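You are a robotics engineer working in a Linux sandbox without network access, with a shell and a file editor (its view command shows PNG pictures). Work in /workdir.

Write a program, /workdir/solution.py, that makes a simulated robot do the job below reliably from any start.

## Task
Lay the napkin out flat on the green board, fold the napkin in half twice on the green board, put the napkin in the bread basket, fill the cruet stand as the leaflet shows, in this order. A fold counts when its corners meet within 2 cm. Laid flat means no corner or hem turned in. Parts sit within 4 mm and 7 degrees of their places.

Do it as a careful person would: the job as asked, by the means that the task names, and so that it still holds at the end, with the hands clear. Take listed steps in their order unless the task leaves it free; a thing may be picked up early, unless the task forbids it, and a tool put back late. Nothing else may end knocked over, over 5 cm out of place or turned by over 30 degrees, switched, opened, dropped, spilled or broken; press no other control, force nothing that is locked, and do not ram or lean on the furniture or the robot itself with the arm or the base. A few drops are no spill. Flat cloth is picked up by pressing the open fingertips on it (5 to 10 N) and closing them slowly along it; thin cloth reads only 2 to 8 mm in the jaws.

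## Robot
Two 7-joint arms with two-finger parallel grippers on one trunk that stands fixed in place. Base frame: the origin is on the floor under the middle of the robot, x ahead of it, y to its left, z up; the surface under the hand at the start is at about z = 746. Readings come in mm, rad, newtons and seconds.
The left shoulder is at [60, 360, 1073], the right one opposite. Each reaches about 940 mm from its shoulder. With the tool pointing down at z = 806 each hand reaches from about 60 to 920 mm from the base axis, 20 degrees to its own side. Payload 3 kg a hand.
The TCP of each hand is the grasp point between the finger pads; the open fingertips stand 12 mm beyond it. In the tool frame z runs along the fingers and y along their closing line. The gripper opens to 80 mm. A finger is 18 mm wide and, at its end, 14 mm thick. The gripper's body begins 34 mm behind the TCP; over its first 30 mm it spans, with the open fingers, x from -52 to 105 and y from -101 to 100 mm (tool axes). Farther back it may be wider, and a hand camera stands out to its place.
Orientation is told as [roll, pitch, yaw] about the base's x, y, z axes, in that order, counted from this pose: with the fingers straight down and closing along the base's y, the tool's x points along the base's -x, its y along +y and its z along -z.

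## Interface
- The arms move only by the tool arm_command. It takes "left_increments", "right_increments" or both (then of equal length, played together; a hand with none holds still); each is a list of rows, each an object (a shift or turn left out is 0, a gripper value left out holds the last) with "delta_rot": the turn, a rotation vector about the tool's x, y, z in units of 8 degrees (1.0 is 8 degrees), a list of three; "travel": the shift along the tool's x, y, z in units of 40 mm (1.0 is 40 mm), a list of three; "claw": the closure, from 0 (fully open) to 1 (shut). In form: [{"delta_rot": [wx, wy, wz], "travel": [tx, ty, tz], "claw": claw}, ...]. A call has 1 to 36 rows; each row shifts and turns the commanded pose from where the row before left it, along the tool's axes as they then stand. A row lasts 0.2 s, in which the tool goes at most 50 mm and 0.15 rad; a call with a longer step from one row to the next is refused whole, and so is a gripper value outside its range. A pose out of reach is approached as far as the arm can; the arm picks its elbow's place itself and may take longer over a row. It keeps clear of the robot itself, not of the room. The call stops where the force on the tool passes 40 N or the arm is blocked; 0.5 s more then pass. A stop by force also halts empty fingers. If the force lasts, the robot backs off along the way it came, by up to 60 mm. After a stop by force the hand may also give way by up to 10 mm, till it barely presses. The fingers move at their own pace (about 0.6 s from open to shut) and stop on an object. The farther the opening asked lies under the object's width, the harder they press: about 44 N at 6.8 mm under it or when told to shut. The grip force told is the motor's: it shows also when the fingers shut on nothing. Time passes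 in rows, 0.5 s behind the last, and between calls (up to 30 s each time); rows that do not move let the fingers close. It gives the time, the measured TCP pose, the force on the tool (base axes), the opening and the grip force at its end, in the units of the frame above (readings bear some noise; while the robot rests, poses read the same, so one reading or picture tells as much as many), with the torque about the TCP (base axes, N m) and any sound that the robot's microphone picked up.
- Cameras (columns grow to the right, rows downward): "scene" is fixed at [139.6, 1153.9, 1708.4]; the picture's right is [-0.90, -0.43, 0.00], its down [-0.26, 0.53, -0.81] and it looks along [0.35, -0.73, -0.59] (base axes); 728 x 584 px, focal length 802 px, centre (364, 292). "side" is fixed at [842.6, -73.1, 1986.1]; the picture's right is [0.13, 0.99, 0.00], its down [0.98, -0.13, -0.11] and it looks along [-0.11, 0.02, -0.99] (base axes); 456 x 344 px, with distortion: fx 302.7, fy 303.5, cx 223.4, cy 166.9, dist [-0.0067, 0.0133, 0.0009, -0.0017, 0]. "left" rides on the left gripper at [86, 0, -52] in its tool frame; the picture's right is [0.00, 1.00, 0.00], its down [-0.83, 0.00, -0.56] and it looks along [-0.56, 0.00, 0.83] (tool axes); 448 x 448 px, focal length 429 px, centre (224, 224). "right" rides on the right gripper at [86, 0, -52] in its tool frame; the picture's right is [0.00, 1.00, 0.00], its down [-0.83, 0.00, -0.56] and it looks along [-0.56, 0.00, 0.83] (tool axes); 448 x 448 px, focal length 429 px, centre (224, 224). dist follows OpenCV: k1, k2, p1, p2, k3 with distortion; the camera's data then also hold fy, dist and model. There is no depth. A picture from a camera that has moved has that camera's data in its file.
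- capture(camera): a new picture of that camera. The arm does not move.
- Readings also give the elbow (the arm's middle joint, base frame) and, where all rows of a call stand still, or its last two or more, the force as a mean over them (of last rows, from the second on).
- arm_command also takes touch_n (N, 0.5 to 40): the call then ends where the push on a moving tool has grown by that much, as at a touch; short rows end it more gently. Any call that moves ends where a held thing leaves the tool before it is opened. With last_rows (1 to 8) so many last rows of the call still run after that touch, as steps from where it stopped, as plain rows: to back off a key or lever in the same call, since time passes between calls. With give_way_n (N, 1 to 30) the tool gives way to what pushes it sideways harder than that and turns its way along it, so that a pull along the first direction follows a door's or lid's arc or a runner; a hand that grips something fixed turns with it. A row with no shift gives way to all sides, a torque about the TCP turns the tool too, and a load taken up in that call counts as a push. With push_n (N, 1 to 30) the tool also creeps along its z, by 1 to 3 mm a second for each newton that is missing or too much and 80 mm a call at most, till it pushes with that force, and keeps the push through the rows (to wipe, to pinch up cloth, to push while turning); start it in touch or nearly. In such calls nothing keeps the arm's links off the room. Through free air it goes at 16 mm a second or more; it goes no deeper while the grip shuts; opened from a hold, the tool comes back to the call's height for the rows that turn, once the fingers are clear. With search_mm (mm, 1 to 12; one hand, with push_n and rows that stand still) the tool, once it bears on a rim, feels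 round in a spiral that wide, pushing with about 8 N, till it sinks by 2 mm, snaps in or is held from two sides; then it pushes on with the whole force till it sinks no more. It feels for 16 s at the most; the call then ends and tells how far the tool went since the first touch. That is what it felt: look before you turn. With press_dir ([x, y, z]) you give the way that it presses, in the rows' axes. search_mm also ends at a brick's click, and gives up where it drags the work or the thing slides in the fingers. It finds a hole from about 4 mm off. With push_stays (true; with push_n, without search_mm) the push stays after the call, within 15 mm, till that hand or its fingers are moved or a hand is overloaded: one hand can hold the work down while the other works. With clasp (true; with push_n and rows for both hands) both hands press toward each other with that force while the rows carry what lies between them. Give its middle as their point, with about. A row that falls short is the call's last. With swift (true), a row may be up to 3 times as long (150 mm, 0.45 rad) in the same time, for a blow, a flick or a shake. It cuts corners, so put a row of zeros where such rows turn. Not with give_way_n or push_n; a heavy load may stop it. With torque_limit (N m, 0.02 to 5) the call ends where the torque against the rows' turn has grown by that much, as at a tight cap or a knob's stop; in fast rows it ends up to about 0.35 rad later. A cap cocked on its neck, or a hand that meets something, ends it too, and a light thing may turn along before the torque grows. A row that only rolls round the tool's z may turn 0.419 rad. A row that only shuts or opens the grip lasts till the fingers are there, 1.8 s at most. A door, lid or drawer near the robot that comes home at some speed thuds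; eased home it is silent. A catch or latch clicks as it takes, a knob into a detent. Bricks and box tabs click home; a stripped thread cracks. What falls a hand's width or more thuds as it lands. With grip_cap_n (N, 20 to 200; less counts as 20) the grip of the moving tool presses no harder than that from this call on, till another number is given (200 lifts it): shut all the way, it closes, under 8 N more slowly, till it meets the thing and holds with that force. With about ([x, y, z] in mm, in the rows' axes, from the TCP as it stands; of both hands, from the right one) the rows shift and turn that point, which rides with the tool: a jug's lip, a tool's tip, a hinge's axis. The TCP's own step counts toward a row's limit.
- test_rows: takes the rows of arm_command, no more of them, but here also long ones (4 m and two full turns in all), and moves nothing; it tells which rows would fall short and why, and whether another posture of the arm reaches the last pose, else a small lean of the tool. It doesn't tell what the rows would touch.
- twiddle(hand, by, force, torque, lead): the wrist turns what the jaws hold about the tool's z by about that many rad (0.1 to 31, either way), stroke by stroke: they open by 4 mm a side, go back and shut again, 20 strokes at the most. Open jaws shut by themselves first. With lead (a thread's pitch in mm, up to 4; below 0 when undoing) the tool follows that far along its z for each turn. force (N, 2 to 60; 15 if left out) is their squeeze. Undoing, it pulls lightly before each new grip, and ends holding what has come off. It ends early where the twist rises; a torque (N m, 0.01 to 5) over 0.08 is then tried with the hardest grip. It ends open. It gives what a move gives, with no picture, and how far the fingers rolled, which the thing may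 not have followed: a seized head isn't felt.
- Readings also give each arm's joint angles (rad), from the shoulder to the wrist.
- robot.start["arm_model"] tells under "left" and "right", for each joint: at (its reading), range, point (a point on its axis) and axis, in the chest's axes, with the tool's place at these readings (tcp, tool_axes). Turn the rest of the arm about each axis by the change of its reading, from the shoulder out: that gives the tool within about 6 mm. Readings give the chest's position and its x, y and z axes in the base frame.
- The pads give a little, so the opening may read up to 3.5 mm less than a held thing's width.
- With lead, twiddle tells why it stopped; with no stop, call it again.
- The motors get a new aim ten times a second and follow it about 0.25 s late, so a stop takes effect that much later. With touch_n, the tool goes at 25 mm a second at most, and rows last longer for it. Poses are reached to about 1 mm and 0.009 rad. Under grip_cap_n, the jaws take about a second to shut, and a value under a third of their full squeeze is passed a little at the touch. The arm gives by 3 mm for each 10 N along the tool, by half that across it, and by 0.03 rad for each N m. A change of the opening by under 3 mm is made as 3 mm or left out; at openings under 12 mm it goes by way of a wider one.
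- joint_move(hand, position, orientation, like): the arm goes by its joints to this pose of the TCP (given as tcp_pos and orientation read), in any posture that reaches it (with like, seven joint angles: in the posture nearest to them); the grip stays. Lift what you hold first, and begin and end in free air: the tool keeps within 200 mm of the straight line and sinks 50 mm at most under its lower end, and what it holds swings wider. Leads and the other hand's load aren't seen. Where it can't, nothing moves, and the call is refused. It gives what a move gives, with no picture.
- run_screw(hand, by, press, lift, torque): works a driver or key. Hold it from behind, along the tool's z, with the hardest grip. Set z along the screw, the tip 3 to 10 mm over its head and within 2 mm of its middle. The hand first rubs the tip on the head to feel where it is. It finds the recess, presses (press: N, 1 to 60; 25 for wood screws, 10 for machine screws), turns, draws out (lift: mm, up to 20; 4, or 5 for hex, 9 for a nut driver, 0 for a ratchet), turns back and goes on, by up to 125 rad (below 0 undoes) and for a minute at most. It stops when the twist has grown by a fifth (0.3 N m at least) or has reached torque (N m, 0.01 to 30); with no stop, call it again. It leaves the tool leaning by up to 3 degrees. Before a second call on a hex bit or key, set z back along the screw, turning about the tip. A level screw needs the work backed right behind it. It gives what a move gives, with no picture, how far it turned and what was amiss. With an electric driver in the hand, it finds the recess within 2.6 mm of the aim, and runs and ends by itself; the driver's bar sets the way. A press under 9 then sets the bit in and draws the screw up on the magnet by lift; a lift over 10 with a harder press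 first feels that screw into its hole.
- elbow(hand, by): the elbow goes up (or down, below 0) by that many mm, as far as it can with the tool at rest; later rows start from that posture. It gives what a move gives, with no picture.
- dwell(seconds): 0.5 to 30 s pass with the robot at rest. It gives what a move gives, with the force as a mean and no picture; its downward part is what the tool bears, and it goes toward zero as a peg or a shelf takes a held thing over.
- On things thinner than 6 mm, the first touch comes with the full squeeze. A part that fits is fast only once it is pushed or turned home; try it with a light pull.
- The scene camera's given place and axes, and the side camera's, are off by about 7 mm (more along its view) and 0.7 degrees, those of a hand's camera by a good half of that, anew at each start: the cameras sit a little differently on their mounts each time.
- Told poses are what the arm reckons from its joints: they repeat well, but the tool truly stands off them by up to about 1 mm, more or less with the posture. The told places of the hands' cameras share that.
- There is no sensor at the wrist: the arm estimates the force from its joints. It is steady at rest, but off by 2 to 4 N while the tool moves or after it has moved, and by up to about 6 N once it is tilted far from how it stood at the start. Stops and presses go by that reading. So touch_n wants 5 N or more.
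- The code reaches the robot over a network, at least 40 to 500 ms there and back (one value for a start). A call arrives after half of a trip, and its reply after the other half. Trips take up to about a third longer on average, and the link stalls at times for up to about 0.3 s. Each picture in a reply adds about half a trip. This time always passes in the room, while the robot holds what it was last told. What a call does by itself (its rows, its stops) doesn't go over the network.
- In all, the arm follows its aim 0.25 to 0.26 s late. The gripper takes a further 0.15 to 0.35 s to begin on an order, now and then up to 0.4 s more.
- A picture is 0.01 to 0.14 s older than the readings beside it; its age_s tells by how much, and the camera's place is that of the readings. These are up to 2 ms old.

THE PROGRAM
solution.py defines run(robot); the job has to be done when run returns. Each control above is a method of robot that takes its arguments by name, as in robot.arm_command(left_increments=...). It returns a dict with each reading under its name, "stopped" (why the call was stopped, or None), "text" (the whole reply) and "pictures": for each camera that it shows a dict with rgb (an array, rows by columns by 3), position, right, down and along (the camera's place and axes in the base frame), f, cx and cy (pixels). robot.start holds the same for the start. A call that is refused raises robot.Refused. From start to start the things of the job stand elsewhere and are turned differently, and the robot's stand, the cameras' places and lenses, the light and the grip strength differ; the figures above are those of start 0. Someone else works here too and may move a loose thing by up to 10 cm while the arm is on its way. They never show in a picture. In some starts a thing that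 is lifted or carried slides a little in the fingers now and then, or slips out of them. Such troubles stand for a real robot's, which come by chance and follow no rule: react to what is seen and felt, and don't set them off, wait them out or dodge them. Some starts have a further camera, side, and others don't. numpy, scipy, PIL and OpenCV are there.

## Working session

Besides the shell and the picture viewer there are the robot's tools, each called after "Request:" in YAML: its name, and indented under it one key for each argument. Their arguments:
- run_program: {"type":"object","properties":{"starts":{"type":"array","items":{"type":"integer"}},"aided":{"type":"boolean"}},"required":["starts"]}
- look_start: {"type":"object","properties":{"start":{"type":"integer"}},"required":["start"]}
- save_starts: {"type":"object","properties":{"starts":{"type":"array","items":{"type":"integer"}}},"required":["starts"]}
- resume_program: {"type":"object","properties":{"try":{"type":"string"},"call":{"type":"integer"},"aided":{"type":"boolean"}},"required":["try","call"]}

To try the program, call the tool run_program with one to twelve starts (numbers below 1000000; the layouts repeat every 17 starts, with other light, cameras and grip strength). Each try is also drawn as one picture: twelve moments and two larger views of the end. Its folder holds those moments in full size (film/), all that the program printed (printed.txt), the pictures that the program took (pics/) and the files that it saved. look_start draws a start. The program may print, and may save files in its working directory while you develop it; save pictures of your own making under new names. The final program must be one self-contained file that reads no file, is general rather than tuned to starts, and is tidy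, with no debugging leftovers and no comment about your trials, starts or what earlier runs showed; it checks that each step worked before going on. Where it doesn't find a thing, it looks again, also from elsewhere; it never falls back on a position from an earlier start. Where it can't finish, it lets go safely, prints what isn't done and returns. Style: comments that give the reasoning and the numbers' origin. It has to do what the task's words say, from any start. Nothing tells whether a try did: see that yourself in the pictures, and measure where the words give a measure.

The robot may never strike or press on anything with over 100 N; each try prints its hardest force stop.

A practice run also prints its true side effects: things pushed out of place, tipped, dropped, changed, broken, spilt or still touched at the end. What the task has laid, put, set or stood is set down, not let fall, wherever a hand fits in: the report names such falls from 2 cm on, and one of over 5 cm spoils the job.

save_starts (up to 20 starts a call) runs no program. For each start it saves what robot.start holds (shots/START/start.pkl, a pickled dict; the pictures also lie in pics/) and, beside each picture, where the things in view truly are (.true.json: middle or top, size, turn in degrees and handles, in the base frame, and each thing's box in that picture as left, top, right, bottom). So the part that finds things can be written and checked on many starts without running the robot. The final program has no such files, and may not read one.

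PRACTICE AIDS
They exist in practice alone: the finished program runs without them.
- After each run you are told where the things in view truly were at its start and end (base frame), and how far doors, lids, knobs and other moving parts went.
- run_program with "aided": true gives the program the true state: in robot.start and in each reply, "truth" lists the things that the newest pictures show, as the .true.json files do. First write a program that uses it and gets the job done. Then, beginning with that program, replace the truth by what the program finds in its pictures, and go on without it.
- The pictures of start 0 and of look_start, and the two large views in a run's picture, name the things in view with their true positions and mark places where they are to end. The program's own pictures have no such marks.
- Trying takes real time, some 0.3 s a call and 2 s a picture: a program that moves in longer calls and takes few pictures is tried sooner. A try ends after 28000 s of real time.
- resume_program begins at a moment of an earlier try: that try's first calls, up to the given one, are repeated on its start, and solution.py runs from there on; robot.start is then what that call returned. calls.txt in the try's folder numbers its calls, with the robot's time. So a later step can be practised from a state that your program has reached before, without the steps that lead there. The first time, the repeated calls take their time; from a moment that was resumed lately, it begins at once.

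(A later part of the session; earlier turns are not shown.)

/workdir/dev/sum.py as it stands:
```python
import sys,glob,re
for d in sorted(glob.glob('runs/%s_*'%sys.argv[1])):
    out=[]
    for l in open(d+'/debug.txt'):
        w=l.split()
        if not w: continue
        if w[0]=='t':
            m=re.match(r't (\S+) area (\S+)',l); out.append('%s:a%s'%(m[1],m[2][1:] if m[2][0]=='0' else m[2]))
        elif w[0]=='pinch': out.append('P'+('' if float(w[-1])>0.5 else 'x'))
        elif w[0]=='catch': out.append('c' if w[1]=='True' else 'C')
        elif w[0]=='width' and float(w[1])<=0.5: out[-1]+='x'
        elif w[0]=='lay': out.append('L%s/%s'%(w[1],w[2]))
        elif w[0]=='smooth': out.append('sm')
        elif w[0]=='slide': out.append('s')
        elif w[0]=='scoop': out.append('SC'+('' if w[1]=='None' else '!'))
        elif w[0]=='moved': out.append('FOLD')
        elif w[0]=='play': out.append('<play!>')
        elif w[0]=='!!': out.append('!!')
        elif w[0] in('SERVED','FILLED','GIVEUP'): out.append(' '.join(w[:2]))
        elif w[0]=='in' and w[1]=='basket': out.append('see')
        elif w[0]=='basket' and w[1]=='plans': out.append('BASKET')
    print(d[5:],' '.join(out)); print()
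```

Request:
run_program:
  starts: [102,103,104,105,106,107,108,109,110,111,112,113]
  aided: true

```text
start 102: the program ran to its end; ended at 1192 s after 582 calls; force stops 0; side effects: none; picture: runs/103_start102/film.png
truly, at the start (base frame, mm): napkin middle [587.0, -308.0, 758.0], its own corners [[638.0, -294.0, 740.0], [674.0, -344.0, 762.0], [602.0, -391.0, 778.0], [512.0, -215.0, 741.0]], 29% lying open; green board top [645.0, 40.0, 746.0], turned 90.0 degrees; bread basket top [860.0, -351.0, 745.0], turned -89.0 degrees; cruet stand middle [739.0, 482.0, 796.0], turned -112.0 degrees; oil cruet middle [476.0, 279.0, 810.0], turned -132.0 degrees; chilli oil bottle middle [731.0, 284.0, 789.0], turned -150.0 degrees; vinegar cruet middle [606.0, 373.0, 810.0], turned -104.0 degrees; salt shaker middle [603.0, 553.0, 773.0], turned 129.0 degrees; toothpick holder middle [612.0, 479.0, 771.0], turned -154.0 degrees; pepper shaker middle [548.0, 302.0, 773.0], turned 99.0 degrees; bread basket middle [860.0, -351.0, 760.0], turned -89.0 degrees
truly, at the end (base frame, mm): napkin middle [634.0, 4.0, 747.0], its own corners [[796.0, 166.0, 750.0], [750.0, -114.0, 747.0], [469.0, -157.0, 751.0], [467.0, 169.0, 748.0]], 96% lying open; green board top [645.0, 40.0, 746.0], turned 90.0 degrees; bread basket top [860.0, -351.0, 745.0], turned -89.0 degrees; cruet stand middle [739.0, 482.0, 796.0], turned -112.0 degrees; oil cruet middle [476.0, 279.0, 810.0], turned -132.0 degrees; chilli oil bottle middle [731.0, 284.0, 789.0], turned -150.0 degrees; vinegar cruet middle [606.0, 373.0, 810.0], turned -104.0 degrees; salt shaker middle [603.0, 553.0, 773.0], turned 129.0 degrees; toothpick holder middle [612.0, 479.0,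 771.0], turned -154.0 degrees; pepper shaker middle [548.0, 302.0, 773.0], turned 99.0 degrees

start 103: the program ran to its end; ended at 1174 s after 558 calls; force stops 0; side effects: none; picture: runs/103_start103/film.png
truly, at the start (base frame, mm): napkin middle [517.0, -332.0, 754.0], its own corners [[572.0, -309.0, 740.0], [622.0, -347.0, 741.0], [497.0, -435.0, 741.0], [394.0, -251.0, 741.0]], 38% lying open; green board top [595.0, -10.0, 746.0], turned 90.0 degrees; bread basket top [823.0, -386.0, 745.0], turned -80.0 degrees; cruet stand middle [721.0, 329.0, 796.0], turned -103.0 degrees; oil cruet middle [627.0, 480.0, 810.0], turned 80.0 degrees; chilli oil bottle middle [576.0, 228.0, 789.0], turned 62.0 degrees; vinegar cruet middle [504.0, 257.0, 810.0], turned 108.0 degrees; salt shaker middle [414.0, 334.0, 773.0], turned -135.0 degrees; toothpick holder middle [581.0, 392.0, 771.0], turned 175.0 degrees; pepper shaker middle [517.0, 369.0, 773.0], turned 29.0 degrees; cruet stand leaflet middle [940.0, 272.0, 873.0], turned -89.0 degrees
truly, at the end (base frame, mm): napkin middle [584.0, -49.0, 747.0], its own corners [[418.0, -212.0, 747.0], [416.0, 114.0, 747.0], [748.0, 118.0, 747.0], [747.0, -214.0, 753.0]], 98% lying open; green board top [595.0, -10.0, 746.0], turned 90.0 degrees; bread basket top [823.0, -386.0, 745.0], turned -80.0 degrees; cruet stand middle [721.0, 329.0, 796.0], turned -103.0 degrees; oil cruet middle [627.0, 480.0, 810.0], turned 80.0 degrees; chilli oil bottle middle [576.0, 228.0, 789.0], turned 62.0 degrees; vinegar cruet middle [504.0, 257.0, 810.0], turned 108.0 degrees; salt shaker middle [414.0, 334.0, 773.0], turned -135.0 degrees; toothpick holder middle [581.0, 392.0, 771.0], turned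 175.0 degrees; pepper shaker middle [517.0, 369.0, 773.0], turned 29.0 degrees

start 104: the program ran to its end; ended at 1183 s after 700 calls; force stops 0; side effects: none; picture: runs/103_start104/film.png
truly, at the start (base frame, mm): napkin middle [582.0, -439.0, 754.0], its own corners [[635.0, -415.0, 741.0], [669.0, -494.0, 741.0], [516.0, -598.0, 741.0], [518.0, -307.0, 743.0]], 41% lying open; green board top [645.0, -60.0, 746.0], turned 90.0 degrees; bread basket top [864.0, -440.0, 745.0], turned -100.0 degrees; cruet stand middle [769.0, 334.0, 796.0], turned -94.0 degrees; oil cruet middle [607.0, 317.0, 810.0], turned 13.0 degrees; chilli oil bottle middle [558.0, 374.0, 789.0], turned -102.0 degrees; vinegar cruet middle [568.0, 180.0, 810.0], turned -47.0 degrees; salt shaker middle [675.0, 189.0, 773.0], turned -64.0 degrees; toothpick holder middle [649.0, 467.0, 771.0], turned 41.0 degrees; pepper shaker middle [465.0, 176.0, 773.0], turned -46.0 degrees
truly, at the end (base frame, mm): napkin middle [565.0, -65.0, 767.0], its own corners [[638.0, -92.0, 747.0], [541.0, -45.0, 747.0], [548.0, -59.0, 747.0], [616.0, -85.0, 749.0]], 20% lying open; green board top [645.0, -60.0, 746.0], turned 90.0 degrees; bread basket top [864.0, -440.0, 745.0], turned -100.0 degrees; cruet stand middle [769.0, 334.0, 796.0], turned -94.0 degrees; oil cruet middle [607.0, 317.0, 810.0], turned 13.0 degrees; chilli oil bottle middle [558.0, 374.0, 789.0], turned -102.0 degrees; vinegar cruet middle [568.0, 180.0, 810.0], turned -47.0 degrees; salt shaker middle [675.0, 189.0, 773.0], turned -64.0 degrees; toothpick holder middle [649.0, 467.0, 771.0], turned 41.0 degrees; pepper shaker middle [465.0, 176.0, 773.0], turned -46.0 degrees; bread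 basket middle [864.0, -440.0, 760.0], turned -100.0 degrees

start 105: the program ran to its end; ended at 1179 s after 597 calls; force stops 0; side effects: none; picture: runs/103_start105/film.png
truly, at the start (base frame, mm): napkin middle [575.0, -262.0, 759.0], its own corners [[617.0, -230.0, 740.0], [671.0, -297.0, 741.0], [623.0, -358.0, 741.0], [524.0, -200.0, 744.0]], 24% lying open; green board top [645.0, 90.0, 746.0], turned 90.0 degrees; bread basket top [871.0, -301.0, 745.0], turned -78.0 degrees; cruet stand middle [768.0, 439.0, 796.0], turned -4.0 degrees; oil cruet middle [602.0, 547.0, 810.0], turned 98.0 degrees; chilli oil bottle middle [603.0, 362.0, 789.0], turned 160.0 degrees; vinegar cruet middle [742.0, 582.0, 810.0], turned 174.0 degrees; salt shaker middle [548.0, 446.0, 773.0], turned 114.0 degrees; toothpick holder middle [535.0, 340.0, 771.0], turned -51.0 degrees; pepper shaker middle [664.0, 321.0, 773.0], turned -176.0 degrees
truly, at the end (base frame, mm): napkin middle [599.0, 50.0, 750.0], its own corners [[774.0, 196.0, 758.0], [522.0, -9.0, 749.0], [442.0, -107.0, 747.0], [532.0, 154.0, 747.0]], 67% lying open; green board top [645.0, 90.0, 746.0], turned 90.0 degrees; bread basket top [871.0, -301.0, 745.0], turned -78.0 degrees; cruet stand middle [768.0, 439.0, 796.0], turned -4.0 degrees; oil cruet middle [602.0, 547.0, 810.0], turned 98.0 degrees; chilli oil bottle middle [603.0, 362.0, 789.0], turned 160.0 degrees; vinegar cruet middle [742.0, 582.0, 810.0], turned 174.0 degrees; salt shaker middle [548.0, 446.0, 773.0], turned 114.0 degrees; toothpick holder middle [535.0, 340.0, 771.0], turned -51.0 degrees; pepper shaker middle [664.0, 321.0, 773.0], turned -176.0 degrees

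start 106: the program ran to its end; ended at 1199 s after 543 calls; force stops 0; side effects: none; picture: runs/103_start106/film.png
truly, at the start (base frame, mm): napkin middle [497.0, -403.0, 755.0], its own corners [[542.0, -359.0, 741.0], [592.0, -427.0, 747.0], [527.0, -515.0, 741.0], [419.0, -317.0, 741.0]], 31% lying open; green board top [545.0, -60.0, 746.0], turned 90.0 degrees; bread basket top [844.0, -408.0, 745.0], turned -91.0 degrees; cruet stand middle [630.0, 273.0, 796.0], turned -90.0 degrees; oil cruet middle [438.0, 336.0, 810.0], turned 83.0 degrees; chilli oil bottle middle [513.0, 284.0, 789.0], turned -121.0 degrees; vinegar cruet middle [620.0, 450.0, 810.0], turned -85.0 degrees; salt shaker middle [517.0, 190.0, 773.0], turned -171.0 degrees; toothpick holder middle [549.0, 451.0, 771.0], turned -160.0 degrees; pepper shaker middle [424.0, 243.0, 773.0], turned 43.0 degrees; cruet stand leaflet middle [865.0, 140.0, 873.0], turned -87.0 degrees; bread basket middle [844.0, -408.0, 760.0], turned -91.0 degrees
truly, at the end (base frame, mm): napkin middle [499.0, -106.0, 764.0], its own corners [[513.0, -1.0, 747.0], [525.0, -67.0, 752.0], [525.0, -60.0, 753.0], [455.0, -87.0, 780.0]], 18% lying open; green board top [545.0, -60.0, 746.0], turned 90.0 degrees; bread basket top [844.0, -408.0, 745.0], turned -91.0 degrees; cruet stand middle [630.0, 273.0, 796.0], turned -90.0 degrees; oil cruet middle [438.0, 336.0, 810.0], turned 83.0 degrees; chilli oil bottle middle [513.0, 284.0, 789.0], turned -121.0 degrees; vinegar cruet middle [620.0, 450.0, 810.0], turned -85.0 degrees; salt shaker middle [517.0, 190.0, 773.0], turned -171.0 degrees; toothpick holder middle [549.0, 451.0, 771.0], turned -160.0 degrees; pepper shaker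 middle [424.0, 243.0, 773.0], turned 43.0 degrees; cruet stand leaflet middle [865.0, 140.0, 873.0], turned -87.0 degrees

start 107: the program ran to its end; ended at 1169 s after 540 calls; force stops 0; side effects: none; picture: runs/103_start107/film.png
truly, at the start (base frame, mm): napkin middle [533.0, -399.0, 755.0], its own corners [[599.0, -341.0, 741.0], [636.0, -435.0, 742.0], [475.0, -535.0, 741.0], [451.0, -281.0, 742.0]], 38% lying open; green board top [595.0, -60.0, 746.0], turned 90.0 degrees; bread basket top [843.0, -439.0, 745.0], turned -100.0 degrees; cruet stand middle [727.0, 286.0, 796.0], turned -85.0 degrees; oil cruet middle [497.0, 211.0, 810.0], turned 88.0 degrees; chilli oil bottle middle [605.0, 260.0, 789.0], turned 158.0 degrees; vinegar cruet middle [721.0, 442.0, 810.0], turned -142.0 degrees; salt shaker middle [466.0, 275.0, 773.0], turned 173.0 degrees; toothpick holder middle [398.0, 176.0, 771.0], turned -162.0 degrees; pepper shaker middle [563.0, 456.0, 773.0], turned -13.0 degrees; cruet stand leaflet middle [932.0, 288.0, 873.0], turned -89.0 degrees; bread basket middle [843.0, -439.0, 760.0], turned -100.0 degrees
truly, at the end (base frame, mm): napkin middle [502.0, -94.0, 746.0], its own corners [[670.0, -253.0, 751.0], [337.0, -262.0, 743.0], [335.0, 73.0, 740.0], [670.0, 70.0, 747.0]], 99% lying open; green board top [595.0, -60.0, 746.0], turned 90.0 degrees; bread basket top [843.0, -439.0, 745.0], turned -100.0 degrees; cruet stand middle [727.0, 286.0, 796.0], turned -85.0 degrees; oil cruet middle [497.0, 211.0, 810.0], turned 88.0 degrees; chilli oil bottle middle [605.0, 260.0, 789.0], turned 158.0 degrees; vinegar cruet middle [721.0, 442.0, 810.0], turned -142.0 degrees; salt shaker middle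 [466.0, 275.0, 773.0], turned 173.0 degrees; toothpick holder middle [398.0, 176.0, 771.0], turned -162.0 degrees; pepper shaker middle [563.0, 456.0, 773.0], turned -13.0 degrees

start 108: the program ran to its end; ended at 1169 s after 592 calls; force stops 0; side effects: none; picture: runs/103_start108/film.png
truly, at the start (base frame, mm): napkin middle [572.0, -436.0, 756.0], its own corners [[604.0, -389.0, 741.0], [674.0, -405.0, 747.0], [611.0, -571.0, 741.0], [443.0, -385.0, 741.0]], 35% lying open; green board top [645.0, -60.0, 746.0], turned 90.0 degrees; bread basket top [893.0, -405.0, 745.0], turned -80.0 degrees; cruet stand middle [755.0, 294.0, 796.0], turned -76.0 degrees; oil cruet middle [625.0, 177.0, 810.0], turned -66.0 degrees; chilli oil bottle middle [542.0, 223.0, 789.0], turned 163.0 degrees; vinegar cruet middle [625.0, 353.0, 810.0], turned 170.0 degrees; salt shaker middle [519.0, 303.0, 773.0], turned -25.0 degrees; toothpick holder middle [574.0, 410.0, 771.0], turned 1.0 degrees; pepper shaker middle [633.0, 268.0, 773.0], turned 71.0 degrees
truly, at the end (base frame, mm): napkin middle [593.0, -103.0, 763.0], its own corners [[534.0, -50.0, 760.0], [564.0, -18.0, 766.0], [591.0, -71.0, 772.0], [522.0, -59.0, 773.0]], 19% lying open; green board top [645.0, -60.0, 746.0], turned 90.0 degrees; bread basket top [895.0, -406.0, 745.0], turned -80.0 degrees; cruet stand middle [755.0, 294.0, 796.0], turned -76.0 degrees; oil cruet middle [625.0, 177.0, 810.0], turned -66.0 degrees; chilli oil bottle middle [542.0, 223.0, 789.0], turned 163.0 degrees; vinegar cruet middle [625.0, 353.0, 810.0], turned 170.0 degrees; salt shaker middle [519.0, 303.0, 773.0], turned -25.0 degrees; toothpick holder middle [574.0, 410.0, 771.0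], turned 1.0 degrees; pepper shaker middle [633.0, 268.0, 773.0], turned 71.0 degrees; bread basket middle [895.0, -406.0, 760.0], turned -80.0 degrees

start 109: the program ran to its end; ended at 1201 s after 586 calls; force stops 1, the hardest at 40 N; side effects: none; picture: runs/103_start109/film.png
truly, at the start (base frame, mm): napkin middle [613.0, -379.0, 755.0], its own corners [[641.0, -347.0, 741.0], [701.0, -369.0, 772.0], [670.0, -507.0, 741.0], [503.0, -347.0, 741.0]], 33% lying open; green board top [695.0, -10.0, 746.0], turned 90.0 degrees; bread basket top [915.0, -361.0, 745.0], turned -62.0 degrees; cruet stand middle [783.0, 392.0, 796.0], turned 13.0 degrees; oil cruet middle [640.0, 255.0, 810.0], turned -175.0 degrees; chilli oil bottle middle [613.0, 344.0, 789.0], turned -44.0 degrees; vinegar cruet middle [539.0, 330.0, 810.0], turned -125.0 degrees; salt shaker middle [851.0, 228.0, 773.0], turned -7.0 degrees; toothpick holder middle [583.0, 250.0, 771.0], turned -168.0 degrees; pepper shaker middle [625.0, 407.0, 773.0], turned -138.0 degrees; bread basket middle [915.0, -361.0, 760.0], turned -62.0 degrees
truly, at the end (base frame, mm): napkin middle [561.0, -17.0, 754.0], its own corners [[486.0, 43.0, 746.0], [629.0, 112.0, 748.0], [623.0, -173.0, 747.0], [478.0, -136.0, 752.0]], 56% lying open; green board top [695.0, -10.0, 746.0], turned 90.0 degrees; bread basket top [922.0, -362.0, 745.0], turned -62.0 degrees; cruet stand middle [783.0, 392.0, 796.0], turned 13.0 degrees; oil cruet middle [640.0, 255.0, 810.0], turned -175.0 degrees; chilli oil bottle middle [613.0, 344.0, 789.0], turned -44.0 degrees; vinegar cruet middle [539.0, 330.0, 810.0], turned -125.0 degrees; salt shaker middle [851.0, 228.0, 773.0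], turned -7.0 degrees; toothpick holder middle [583.0, 250.0, 771.0], turned -168.0 degrees; pepper shaker middle [625.0, 407.0, 773.0], turned -138.0 degrees

start 110: the program ran to its end; ended at 1165 s after 579 calls; force stops 0; side effects: none; picture: runs/103_start110/film.png
truly, at the start (base frame, mm): napkin middle [607.0, -441.0, 756.0], its own corners [[656.0, -416.0, 741.0], [699.0, -469.0, 749.0], [631.0, -557.0, 741.0], [491.0, -367.0, 743.0]], 32% lying open; green board top [695.0, -60.0, 746.0], turned 90.0 degrees; bread basket top [929.0, -409.0, 745.0], turned -94.0 degrees; cruet stand middle [802.0, 292.0, 796.0], turned -20.0 degrees; oil cruet middle [637.0, 192.0, 810.0], turned 117.0 degrees; chilli oil bottle middle [563.0, 221.0, 789.0], turned 70.0 degrees; vinegar cruet middle [582.0, 325.0, 810.0], turned -96.0 degrees; salt shaker middle [635.0, 257.0, 773.0], turned -62.0 degrees; toothpick holder middle [822.0, 442.0, 771.0], turned -64.0 degrees; pepper shaker middle [703.0, 166.0, 773.0], turned -72.0 degrees; bread basket middle [929.0, -409.0, 760.0], turned -94.0 degrees
truly, at the end (base frame, mm): napkin middle [584.0, -94.0, 761.0], its own corners [[669.0, -86.0, 747.0], [598.0, -39.0, 755.0], [574.0, 38.0, 747.0], [514.0, -17.0, 747.0]], 22% lying open; green board top [695.0, -60.0, 746.0], turned 90.0 degrees; bread basket top [929.0, -409.0, 745.0], turned -94.0 degrees; cruet stand middle [802.0, 292.0, 796.0], turned -20.0 degrees; oil cruet middle [637.0, 192.0, 810.0], turned 117.0 degrees; chilli oil bottle middle [563.0, 221.0, 789.0], turned 70.0 degrees; vinegar cruet middle [582.0, 325.0, 810.0], turned -96.0 degrees; salt shaker middle [635.0, 257.0, 773.0], turned -62.0 degrees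; toothpick holder middle [822.0, 442.0, 771.0], turned -64.0 degrees; pepper shaker middle [703.0, 166.0, 773.0], turned -72.0 degrees; bread basket middle [929.0, -409.0, 760.0], turned -94.0 degrees

start 111: the program ran to its end; ended at 963 s after 464 calls; force stops 0; side effects: none; picture: runs/103_start111/film.png
truly, at the start (base frame, mm): napkin middle [486.0, -296.0, 758.0], its own corners [[546.0, -254.0, 741.0], [580.0, -345.0, 742.0], [464.0, -397.0, 741.0], [376.0, -181.0, 741.0]], 32% lying open; green board top [545.0, 40.0, 746.0], turned 90.0 degrees; bread basket top [761.0, -322.0, 745.0], turned -93.0 degrees; cruet stand middle [610.0, 370.0, 796.0], turned 86.0 degrees; oil cruet middle [571.0, 596.0, 810.0], turned 175.0 degrees; chilli oil bottle middle [484.0, 508.0, 789.0], turned -106.0 degrees; vinegar cruet middle [476.0, 271.0, 810.0], turned 38.0 degrees; salt shaker middle [479.0, 349.0, 773.0], turned -103.0 degrees; toothpick holder middle [569.0, 509.0, 771.0], turned -124.0 degrees; pepper shaker middle [406.0, 369.0, 773.0], turned 33.0 degrees; bread basket middle [761.0, -322.0, 760.0], turned -93.0 degrees; cruet stand leaflet middle [884.0, 258.0, 873.0], turned -91.0 degrees
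truly, at the end (base frame, mm): napkin middle [750.0, -328.0, 749.0], its own corners [[673.0, -402.0, 746.0], [671.0, -403.0, 746.0], [668.0, -396.0, 752.0], [673.0, -397.0, 752.0]], 25% lying open; green board top [545.0, 40.0, 746.0], turned 90.0 degrees; bread basket top [761.0, -322.0, 745.0], turned -93.0 degrees; cruet stand middle [610.0, 371.0, 796.0], turned 86.0 degrees; oil cruet middle [576.0, 318.0, 818.0], turned 127.0 degrees; chilli oil bottle middle [574.0, 373.0, 797.0], turned -118.0 degrees; vinegar cruet middle [584.0, 430.0, 818.0], turned -36.0 degrees; salt shaker middle [637.0, 314.0, 781.0], turned -133.0 degrees; toothpick holder middle [642.0, 368.0, 779.0], turned 176.0 degrees; pepper shaker middle [646.0, 421.0, 781.0], turned 81.0 degrees

start 112: the program ran to its end; ended at 993 s after 437 calls; force stops 0; side effects: none; picture: runs/103_start112/film.png
truly, at the start (base frame, mm): napkin middle [404.0, -351.0, 756.0], its own corners [[445.0, -323.0, 741.0], [507.0, -377.0, 742.0], [435.0, -461.0, 741.0], [297.0, -278.0, 741.0]], 28% lying open; green board top [495.0, -10.0, 746.0], turned 90.0 degrees; bread basket top [742.0, -357.0, 745.0], turned -70.0 degrees; cruet stand middle [601.0, 306.0, 796.0], turned 109.0 degrees; oil cruet middle [494.0, 487.0, 810.0], turned 157.0 degrees; chilli oil bottle middle [312.0, 235.0, 789.0], turned -155.0 degrees; vinegar cruet middle [318.0, 295.0, 810.0], turned -21.0 degrees; salt shaker middle [368.0, 222.0, 773.0], turned 136.0 degrees; toothpick holder middle [398.0, 298.0, 771.0], turned -5.0 degrees; pepper shaker middle [375.0, 361.0, 773.0], turned -111.0 degrees; cruet stand leaflet middle [807.0, 253.0, 873.0], turned -88.0 degrees; bread basket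 middle [742.0, -357.0, 760.0], turned -70.0 degrees
truly, at the end (base frame, mm): napkin middle [744.0, -361.0, 749.0], its own corners [[649.0, -320.0, 754.0], [644.0, -313.0, 749.0], [647.0, -316.0, 746.0], [651.0, -312.0, 746.0]], 26% lying open; green board top [495.0, -10.0, 746.0], turned 90.0 degrees; bread basket top [742.0, -357.0, 745.0], turned -70.0 degrees; cruet stand middle [601.0, 306.0, 796.0], turned 109.0 degrees; oil cruet middle [591.0, 244.0, 818.0], turned 133.0 degrees; chilli oil bottle middle [568.0, 294.0, 797.0], turned 115.0 degrees; vinegar cruet middle [553.0, 349.0, 818.0], turned -57.0 degrees; salt shaker middle [648.0, 265.0, 781.0], turned 160.0 degrees; toothpick holder middle [630.0, 315.0, 779.0], turned 97.0 degrees; pepper shaker middle [613.0, 366.0, 781.0], turned -33.0 degrees

start 113: the program ran to its end; ended at 956 s after 391 calls; force stops 0; side effects: none; picture: runs/103_start113/film.png
truly, at the start (base frame, mm): napkin middle [501.0, -315.0, 758.0], its own corners [[543.0, -286.0, 740.0], [549.0, -308.0, 755.0], [527.0, -441.0, 741.0], [413.0, -254.0, 741.0]], 28% lying open; green board top [595.0, 40.0, 746.0], turned 90.0 degrees; bread basket top [826.0, -308.0, 745.0], turned -100.0 degrees; cruet stand middle [723.0, 454.0, 796.0], turned -99.0 degrees; oil cruet middle [501.0, 363.0, 810.0], turned 180.0 degrees; chilli oil bottle middle [702.0, 269.0, 789.0], turned 107.0 degrees; vinegar cruet middle [556.0, 277.0, 810.0], turned 19.0 degrees; salt shaker middle [403.0, 345.0, 773.0], turned -177.0 degrees; toothpick holder middle [580.0, 519.0, 771.0], turned 144.0 degrees; pepper shaker middle [436.0, 277.0, 773.0], turned 39.0 degrees; cruet stand leaflet middle [934.0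, 345.0, 873.0], turned -88.0 degrees
truly, at the end (base frame, mm): napkin middle [842.0, -301.0, 748.0], its own corners [[930.0, -239.0, 746.0], [914.0, -233.0, 756.0], [924.0, -237.0, 756.0], [928.0, -241.0, 749.0]], 25% lying open; green board top [595.0, 40.0, 746.0], turned 90.0 degrees; bread basket top [826.0, -308.0, 745.0], turned -100.0 degrees; cruet stand middle [723.0, 454.0, 796.0], turned -99.0 degrees; oil cruet middle [760.0, 506.0, 818.0], turned 126.0 degrees; chilli oil bottle middle [758.0, 450.0, 797.0], turned 143.0 degrees; vinegar cruet middle [744.0, 395.0, 818.0], turned -23.0 degrees; salt shaker middle [699.0, 514.0, 781.0], turned -34.0 degrees; toothpick holder middle [692.0, 460.0, 779.0], turned -13.0 degrees; pepper shaker middle [682.0, 407.0, 781.0], turned -63.0 degrees
```

```bash
cd /workdir; python dev/sum.py 103
```

```text
103_start102 110:a.27 P c Cx C L273/-1 302:a.79 s SC L263/1 363:a.95 s SC L262/-1 424:a1.00 s SC FOLD s SC FOLD 561:a.26 P c c c c c L319/-1 856:a.35 P c c c C L237/-1 1100:a.94 s 1126:a.96 s SC L257/1 GIVEUP Late()

103_start103 98:a.36 P c L257/-1 191:a.67 s SC L259/1 253:a1.00 s 272:a1.01 s SC FOLD 332:a.47 P c C L264/-1 465:a.76 s SC L267/1 529:a1.00 s s s SC FOLD 622:a.53 P c C L291/-1 776:a.73 s 800:a.76 s 826:a.75 s SC L271/1 888:a1.00 s SC FOLD 946:a.46 P c C L237/-1 1086:a.74 s 1110:a.81 s SC L259/1 GIVEUP Late()

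103_start104 100:a.38 P c L260/-1 185:a.64 s SC L254/1 240:a1.01 s SC FOLD s SC! !! !! !! !! !! !! !! s !! !! !! !! !! !! !! s !! !! !! !! !! !! s !! !! !! !! !! !! !! s !! !! !! !! !! !! s !! !! !! !! !! !! !! s !! !! !! !! !! !! s !! !! !! !! !! !! !! s !! !! !! !! !! !! s !! !! !! !! !! !! !! s !! !! !! !! !! !! s !! !! !! !! !! !! !! s !! !! !! !! !! !! s !! !! !! !! !! !! !! s !! !! !! !! !! !! s !! !! !! !! !! !! !! s !! !! !! !! !! !! s !! !! !! !! !! !! !! s !! !! !! !! !! !! s !! !! !! !! !! !! !! s !! !! !! !! !! !! s !! !! !! !! !! !! !! s !! !! !! !! !! !! s !! !! !! !! !! !! !! s !! !! !! !! !! !! s !! !! !! !! !! !! !! s !! !! !! !! !! !! s !! !! !! !! !! !! !! s !! !! !! !! !! !! !! !! !! !! !! !! 764:a.52 P !! !! !! !! !! !! !! !! !! !! !! !! !! !! !! !! !! !! 811:a.20 P !! !! !! !! !! !! !! !! !! !! !! 860:a.16 P c C L320/-1 982:a.70 s 1006:a.70 s SC L256/1 1063:a.99 s SC FOLD 1123:a.51 P GIVEUP Late()

103_start105 97:a.22 P c C L275/-1 230:a.73 s SC L259/1 307:a1.00 s SC FOLD s SC FOLD 430:a.26 P c C L275/-1 551:a.74 s 572:a.79 s SC L258/1 625:a1.00 s SC FOLD s SC FOLD 749:a.26 P c C L279/-1 873:a.33 P c C L276/-1 1012:a.50 s s 1034:a.53 s SC L403/1 1097:a.50 P c L274/-1 GIVEUP Late()

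103_start106 104:a.29 P c <play!> 182:a.31 P c C L298/-1 337:a.42 P C L272/-1 428:a.84 s !! SC! 464:a.82 s 483:a.83 s SC L262/-1 535:a.97 s 562:a1.00 s s SC FOLD 644:a.50 P c C L269/-1 787:a.64 s 813:a.66 s SC L233/-1 875:a.85 s 904:a.86 s SC L259/1 966:a1.00 s SC FOLD s SC FOLD 1102:a.27 P c GIVEUP Late()

103_start107 102:a.34 P c L244/-1 192:a.44 P c L270/-1 302:a.35 Px <play!> 324:a.35 P c L278/-1 426:a.66 s SC L266/1 492:a.99 s 510:a.99 s s SC FOLD 589:a.50 P c C L259/-1 721:a.76 s 747:a.83 s SC L225/-1 797:a.99 s SC FOLD 862:a.51 P c C L230/-1 996:a.75 s 1023:a.79 s SC L207/-1 1080:a.96 s SC L271/1 1148:a1.00 s GIVEUP Late()

103_start108 108:a.32 P c L248/-1 193:a.56 s 220:a.57 s SC L254/1 296:a.95 s SC L267/-1 357:a1.00 s SC FOLD s SC FOLD 491:a.26 P c C L289/-1 622:a.37 P c Cx Cx C L315/-1 828:a.92 s SC L262/1 888:a.99 s SC FOLD 953:a.51 P c c c GIVEUP Late()

103_start109 106:a.30 P cx c L287/-1 239:a.51 Px <play!> 271:a.53 P c c c c c L364/-1 !! <play!> 575:a.55 s 598:a.58 s SC 639:a.57 P c L264/-1 729:a.36 P c c C L283/-1 946:a.31 P c c C L233/-1 1146:a.74 s SC L188/-1 <play!> GIVEUP Late()

103_start110 105:a.30 P c L273/-1 188:a.68 s SC L262/1 245:a.96 s 272:a.96 s SC L266/-1 322:a1.01 s 341:a1.01 s SC FOLD s SC FOLD 471:a.24 P !! <play!> 495:a.23 P c <play!> c c C L220/-1 722:a.77 s 746:a.80 s SC L265/1 800:a1.01 s SC FOLD s SC! s s s SC FOLD 1000:a.28 P c c c GIVEUP Late()

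103_start111 108:a.31 P c L258/-1 202:a.36 P c C L264/-1 335:a.79 s 360:a.81 s SC L236/-1 410:a.99 s SC FOLD s s SC FOLD s see SC BASKET see SERVED 619 FILLED 956

103_start112 !! 105:a.26 P !! <play!> 134:a.20 P c C L244/-1 276:a.82 s 301:a.85 s SC 340:a.83 s 360:a.85 s SC L260/-1 420:a.87 s 446:a.87 s SC L255/1 505:a1.00 s SC FOLD s SC FOLD s see s see SC BASKET see SERVED 722 FILLED 984

103_start113 100:a.26 P c L240/-1 209:a.59 s 234:a.61 s SC L262/1 !! <play!> 290:a.96 s SC L259/-1 349:a.99 s SC FOLD s SC FOLD s see SC BASKET see SERVED 547 FILLED 946
```

```bash
cd /workdir; for s in 102 103 104 105 106 107 108 110; do echo == $s; grep  "^hem \[.*shown\|^scoop\|^moved\|  true \[\|opened\|stroked\|beyond\|folded\|in basket" runs/103_start$s/debug.txt | grep -B2 -A5 ^moved | grep -v "^--" | sed -E 's/\{left:\[[-0-9 ]*\] right:\[[-0-9 ]*\]\}$//; s/^(scoop \S+ \[[^]]*\] \[[^]]*\]).*/\1/' | cut -c1-130 ; done
```

```text
== 102
hem [17.9 16.7] [-262 -35] -0.20 shown [13.5 11.7]
scoop None [1.60 1.60] [0.00 0.00]
moved {left:[-0.53 -0.74] right:[-2.27 1.48]} {left:16.7 right:15.8} 
  true [[715 171 747] [671 171 822] [680 -171 818] [720 -162 747]]
  opened [[717 174 747] [717 174 749] [717 -164 747] [724 -158 747]]
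folded? [1.56 -0.05] [3.9 5.8] [2.43 2.74 3.8 3.6] 2.68 0.16
beyond [3.3 7.3]
hem [-318 -149] [-11.2 135] 89 shown [-318 -149]
hem [19.6 20.2] [-264 -39] 0.20 shown [11.7 16.6]
scoop None [2.40 2.00] [-4.0 -4.0]
moved {left:[-2.51 -0.21] right:[0.73 -0.74]} {left:18.6 right:19.1} 
  true [[674 84 819] [675 84 819] [720 77 747] [715 85 747]]
  opened [[707 84 754] [717 74 774] [734 71 747] [730 79 747]]
  stroked [[709 84 749] [733 76 751] [735 71 747] [730 79 747]]
folded? [0.39 -2.87] [0.34 1.60] [4.5 1.62 2.85 1.82] 1.83 4.0
scoop None [1.60 1.60] [0.00 0.00]
== 103
hem [20.4 14.9] [-262 -39] -0.93 shown [16.3 15.9]
scoop None [2.00 1.80] [0.00 4.8]
moved {left:[-8.7 -2.32] right:[-8.1 -0.52]} {left:18.8 right:14.5} 
  true [[627 114 831] [661 117 748] [659 -217 747] [635 -205 836]]
  opened [[635 106 794] [679 114 749] [648 -219 747] [650 -200 788]]
folded? [-16.3 -14.2] [4.1 -0.49] [4.0 1.47 3.1 2.58] 1.51 9.7
scoop None [2.00 2.00] [0.00 6.0]
hem [-55 -53] [-191 -44] 0.39 shown [-55 -53]
hem [21.8 16.6] [-264 -36] -0.89 shown [6.1 11.1]
scoop None [1.80 2.20] [0.00 4.6]
moved {left:[0.56 -13.7] right:[-14.3 11.9]} {left:20.2 right:16.2} 
  true [[640 -229 747] [666 104 747] [627 117 825] [617 -203 811]]
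  opened [[639 -232 746] [667 103 747] [671 109 747] [648 -211 770]]
folded? [-11.1 23.3] [2.64 10.8] [3.1 0.43 0.70 16.0] 5.1 0.45
scoop None [1.80 2.40] [0.00 6.4]
hem [-51 -51] [-193 -40] -0.11 shown [-51 -51]
hem [17.3 14.8] [-261 -39] -0.44 shown [9.4 2.92]
scoop None [2.20 2.00] [0.00 4.9]
moved {left:[-11.0 -5.1] right:[-9.7 -0.11]} {left:16.1 right:14.0} 
  true [[654 -213 747] [657 122 751] [634 121 829] [621 -199 802]]
  opened [[665 -213 747] [651 118 747] [653 110 783] [630 -201 762]]
folded? [-16.2 -17.3] [7.6 -2.44] [3.6 0.51 5.6 0.64] 1.91 7.1
scoop None [1.80 1.80] [0.00 5.2]
== 104
hem [18.4 18.1] [-263 -37] -0.05 shown [11.0 10.9]
scoop None [2.20 2.50] [0.00 9.7]
moved {left:[0.85 -0.49] right:[-8.6 -1.27]} {left:17.4 right:17.2} 
  true [[707 78 747] [678 72 831] [681 -250 832] [708 -254 747]]
  opened [[715 76 747] [732 73 748] [720 -252 747] [698 -258 747]]
folded? [-2.56 1.80] [7.5 -2.07] [1.09 1.37 1.15 4.1] 1.33 0.21
beyond [15.0 2.35]
hem [-330 -164] [2.36 140] 93 shown [-330 -164]
hem [14.3 16.2] [-260 -37] 0.33 shown [11.3 9.1]
scoop None [1.70 2.00] [6.0 9.1]
moved {left:[1.50 -8.4] right:[0.81 5.8]} {left:13.6 right:15.0} 
  true [[712 -279 745] [716 44 747] [684 53 828] [667 -272 828]]
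  opened [[725 -282 744] [717 43 747] [722 50 749] [727 -279 754]]
folded? [2.40 2.34] [3.9 0.83] [2.67 2.23 3.4 0.82] 1.58 0.13
beyond [5.4 18.2]
== 105
hem [16.4 17.8] [-261 -40] 0.25 shown [11.7 12.4]
scoop None [1.70 1.70] [4.9 0.00]
moved {left:[2.26 -1.89] right:[0.56 1.67]} {left:15.5 right:16.6} 
  true [[675 218 824] [676 -111 826] [716 -113 747] [716 222 747]]
  opened [[718 220 753] [721 -114 749] [716 -113 747] [719 221 747]]
folded? [1.78 -1.03] [5.7 2.47] [0.60 3.6 2.16 0.67] 1.51 0.12
beyond [5.2 2.52]
hem [-321 -153] [-7.7 132] 91 shown [-321 -153]
hem [16.1 19.5] [-262 -86] 1.18 shown [13.7 15.5]
scoop None [2.50 2.20] [-4.0 -4.0]
moved {left:[-4.7 1.52] right:[-1.92 -1.79]} {left:15.4 right:18.2} 
  true [[681 81 835] [715 90 749] [714 86 747] [681 82 834]]
  opened [[732 72 789] [736 85 749] [735 81 747] [682 76 789]]
  stroked [[734 67 792] [737 85 749] [736 81 747] [700 70 789]]
folded? [2.80 -0.44] [1.41 0.29] [9.9 2.05 1.80 15.7] 3.3 7.1
scoop None [1.70 1.70] [0.00 0.00]
hem [16.2 17.4] [-261 -35] 0.20 shown [13.9 14.1]
scoop None [1.70 1.70] [5.3 0.00]
moved {left:[0.44 -2.04] right:[2.88 2.34]} {left:15.3 right:16.2} 
  true [[679 -115 819] [681 212 829] [719 212 750] [716 -118 747]]
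  opened [[720 -117 748] [725 213 748] [719 211 747] [722 -119 747]]
folded? [-0.79 -1.80] [3.5 5.6] [2.49 2.46 5.5 2.96] 2.19 0.15
beyond [8.1 2.94]
hem [-323 -157] [-4.4 125] 89 shown [-323 -157]
hem [20.9 18.9] [-264 -92] -0.68 shown [12.6 14.6]
scoop None [2.80 2.50] [-4.0 -4.0]
moved {left:[-3.3 -0.22] right:[-1.61 1.54]} {left:19.7 right:18.1} 
  true [[711 72 748] [674 75 832] [672 71 828] [713 75 747]]
  opened [[723 67 748] [725 62 790] [715 62 786] [725 69 747]]
  stroked [[723 67 748] [723 51 788] [718 56 785] [725 69 747]]
folded? [2.96 -2.06] [1.37 3.5] [3.4 0.41 0.77 3.5] 2.88 6.7
scoop None [2.80 2.50] [5.1 9.5]
== 106
hem [20.5 16.7] [-264 -37] -0.66 shown [10.2 5.3]
scoop None [1.90 2.50] [0.00 20.0]
moved {left:[-1.61 -6.4] right:[-9.3 3.6]} {left:19.1 right:16.2} 
  true [[616 67 753] [599 -264 747] [573 -248 832] [572 71 825]]
  opened [[617 66 747] [599 -266 747] [616 -249 767] [615 69 752]]
folded? [1.87 -10.5] [5.4 4.1] [2.87 4.9 2.31 10.7] 5.3 8.1
scoop None [1.90 2.80] [0.00 20.0]
scoop None [1.90 1.90] [0.00 20.0]
hem [17.7 17.6] [-263 -37] -0.01 shown [13.6 7.2]
scoop None [1.90 1.90] [0.00 20.0]
moved {left:[-1.90 0.45] right:[1.98 -5.0]} {left:16.7 right:16.7} 
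  true [[610 -261 753] [605 70 751] [579 64 834] [578 -261 829]]
  opened [[620 -258 747] [604 71 747] [626 67 753] [633 -258 747]]
folded? [4.5 -1.99] [2.71 -7.1] [2.96 1.19 0.53 2.08] 1.49 0.34
beyond [15.9 15.8]
hem [-324 -154] [-6.2 130] 88 shown [-324 -154]
hem [18.1 16.9] [-263 26.7] -0.42 shown [5.8 11.5]
scoop None [1.90 3.1] [-5.4 -2.58]
moved {left:[-11.7 -0.62] right:[-0.64 -11.6]} {left:17.0 right:16.0} 
  true [[599 33 747] [511 -121 770] [576 35 836] [600 46 747]]
  opened [[598 33 747] [519 -121 767] [613 38 791] [599 46 747]]
  stroked [[598 33 747] [519 -121 767] [615 39 787] [599 46 747]]
folded? [14.9 -4.2] [2.46 6.6] [5.3 4.6 2.98 7.2] 2.94 7.1
== 107
hem [20.4 15.4] [-261 -38] -0.85 shown [10.0 12.8]
scoop None [1.80 1.80] [0.00 10.2]
moved {left:[-0.35 -1.44] right:[0.33 -1.18]} {left:18.8 right:15.0} 
  true [[658 -255 754] [626 -250 828] [627 76 818] [667 71 747]]
  opened [[661 -260 750] [677 -258 751] [662 77 747] [666 70 747]]
folded? [-2.59 3.5] [-4.0 -0.59] [2.22 4.6 11.9 2.70] 2.11 7.4
scoop None [1.80 1.80] [0.00 6.8]
hem [-42 -42] [-201 -40] -0.04 shown [-42 -42]
hem [17.0 16.8] [-260 -38] -0.03 shown [12.2 12.0]
scoop None [1.80 1.80] [0.00 9.7]
moved {left:[-8.9 7.7] right:[0.54 -5.8]} {left:15.9 right:15.8} 
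  true [[665 -248 752] [636 -245 830] [626 77 835] [657 84 747]]
  opened [[663 -247 747] [685 -248 747] [669 86 747] [649 84 747]]
folded? [2.42 4.8] [-1.67 4.5] [2.71 0.49 7.7 3.3] 1.38 0.29
beyond [2.51 17.3]
scoop None [2.30 1.80] [0.00 5.0]
== 108
hem [15.4 18.6] [-262 -35] 0.56 shown [7.0 10.3]
scoop None [1.70 1.70] [0.00 9.3]
moved {left:[-1.94 -3.1] right:[-1.35 2.36]} {left:14.8 right:17.2} 
  true [[713 67 761] [720 -263 748] [678 -264 827] [677 67 821]]
  opened [[714 67 758] [720 -263 747] [717 -267 748] [712 65 758]]
folded? [1.37 -2.03] [3.9 1.55] [0.08 1.87 2.18 0.81] 1.63 0.13
beyond [2.39 0.93]
hem [-317 -150] [-11.8 131] 90 shown [-317 -150]
hem [17.7 20.7] [-265 28.5] 1.02 shown [14.5 17.6]
scoop None [2.70 2.40] [-4.0 -4.0]
moved {left:[-3.3 -2.62] right:[-6.4 2.08]} {left:17.0 right:19.5} 
  true [[676 49 829] [710 49 747] [714 47 748] [676 46 828]]
  opened [[698 20.0 789] [725 51 748] [728 47 748] [717 25.0 790]]
  stroked [[714 19.0 764] [725 51 748] [729 47 748] [720 29.0 786]]
folded? [2.57 -0.89] [2.22 -1.51] [5.9 1.66 2.02 12.5] 1.44 9.6
scoop None [1.70 1.70] [0.00 10.4]
hem [17.2 17.2] [-263 -37] 0.01 shown [16.2 6.6]
scoop None [2.00 1.70] [0.00 9.6]
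moved {left:[-0.81 -0.68] right:[-1.64 -5.0]} {left:16.2 right:16.2} 
  true [[679 -252 829] [714 -242 747] [710 78 756] [666 71 829]]
  opened [[721 -255 748] [717 -244 747] [723 76 751] [726 75 752]]
folded? [2.20 1.81] [7.8 -1.11] [0.96 3.5 1.33 3.2] 1.95 0.16
beyond [17.5 10.4]
== 110
hem [17.4 15.1] [-261 -39] -0.40 shown [4.1 13.1]
scoop None [2.20 1.90] [0.00 9.8]
moved {left:[-10.7 4.7] right:[1.16 -4.4]} {left:16.1 right:14.3} 
  true [[771 -261 747] [763 72 747] [727 67 833] [725 -257 828]]
  opened [[771 -260 747] [760 73 747] [768 71 748] [770 -260 752]]
folded? [-2.52 1.60] [0.19 0.81] [3.3 1.02 1.86 1.56] 1.19 0.19
beyond [0.00 4.1]
hem [-319 -153] [-8.5 133] 89 shown [-319 -153]
hem [22.7 18.4] [-265 21.4] -1.45 shown [11.8 18.7]
scoop None [2.40 2.20] [-4.0 -4.0]
moved {left:[-10.8 -3.2] right:[-7.9 3.6]} {left:21.2 right:17.7} 
  true [[756 38 747] [723 32 831] [724 37 835] [755 37 752]]
  opened [[754 37 747] [710 12.0 791] [718 24.0 797] [753 36 752]]
  stroked [[754 37 747] [721 6.0 793] [740 19.0 796] [753 36 752]]
folded? [-16.6 -15.1] [1.72 1.61] [5.4 2.64 2.20 2.14] 2.43 7.1
scoop None [1.90 1.60] [0.00 10.8]
hem [17.6 15.5] [-261 -38] -0.37 shown [15.3 11.2]
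scoop None [1.90 1.60] [0.00 9.8]
moved {left:[-5.8 4.8] right:[-0.50 -6.4]} {left:16.4 right:14.7} 
  true [[731 -261 828] [729 62 834] [757 71 747] [768 -260 747]]
  opened [[771 -260 747] [775 69 747] [757 73 747] [769 -258 747]]
folded? [-1.19 0.19] [1.77 5.4] [8.5 1.16 0.76 3.7] 1.29 0.24
beyond [9.1 5.9]
hem [-327 -161] [-0.71 135] 89 shown [-327 -161]
hem [20.7 20.3] [-265 24.7] -0.11 shown [10.5 15.8]
scoop None [2.40 2.40] [-4.0 -4.0]
moved {left:[-16.1 -10.7] right:[-12.8 9.3]} {left:19.6 right:19.4} 
  true [[754 24.0 747] [728 26.0 838] [726 7.0 838] [752 23.0 747]]
  opened [[750 23.0 747] [755 10.0 791] [766 -11.0 781] [748 22.0 747]]
  stroked [[750 23.0 747] [757 2.00 790] [772 -13.0 773] [748 22.0 747]]
folded? [18.3 7.6] [3.9 7.2] [7.0 6.2 3.0 0.70] 1.46 0.27
```

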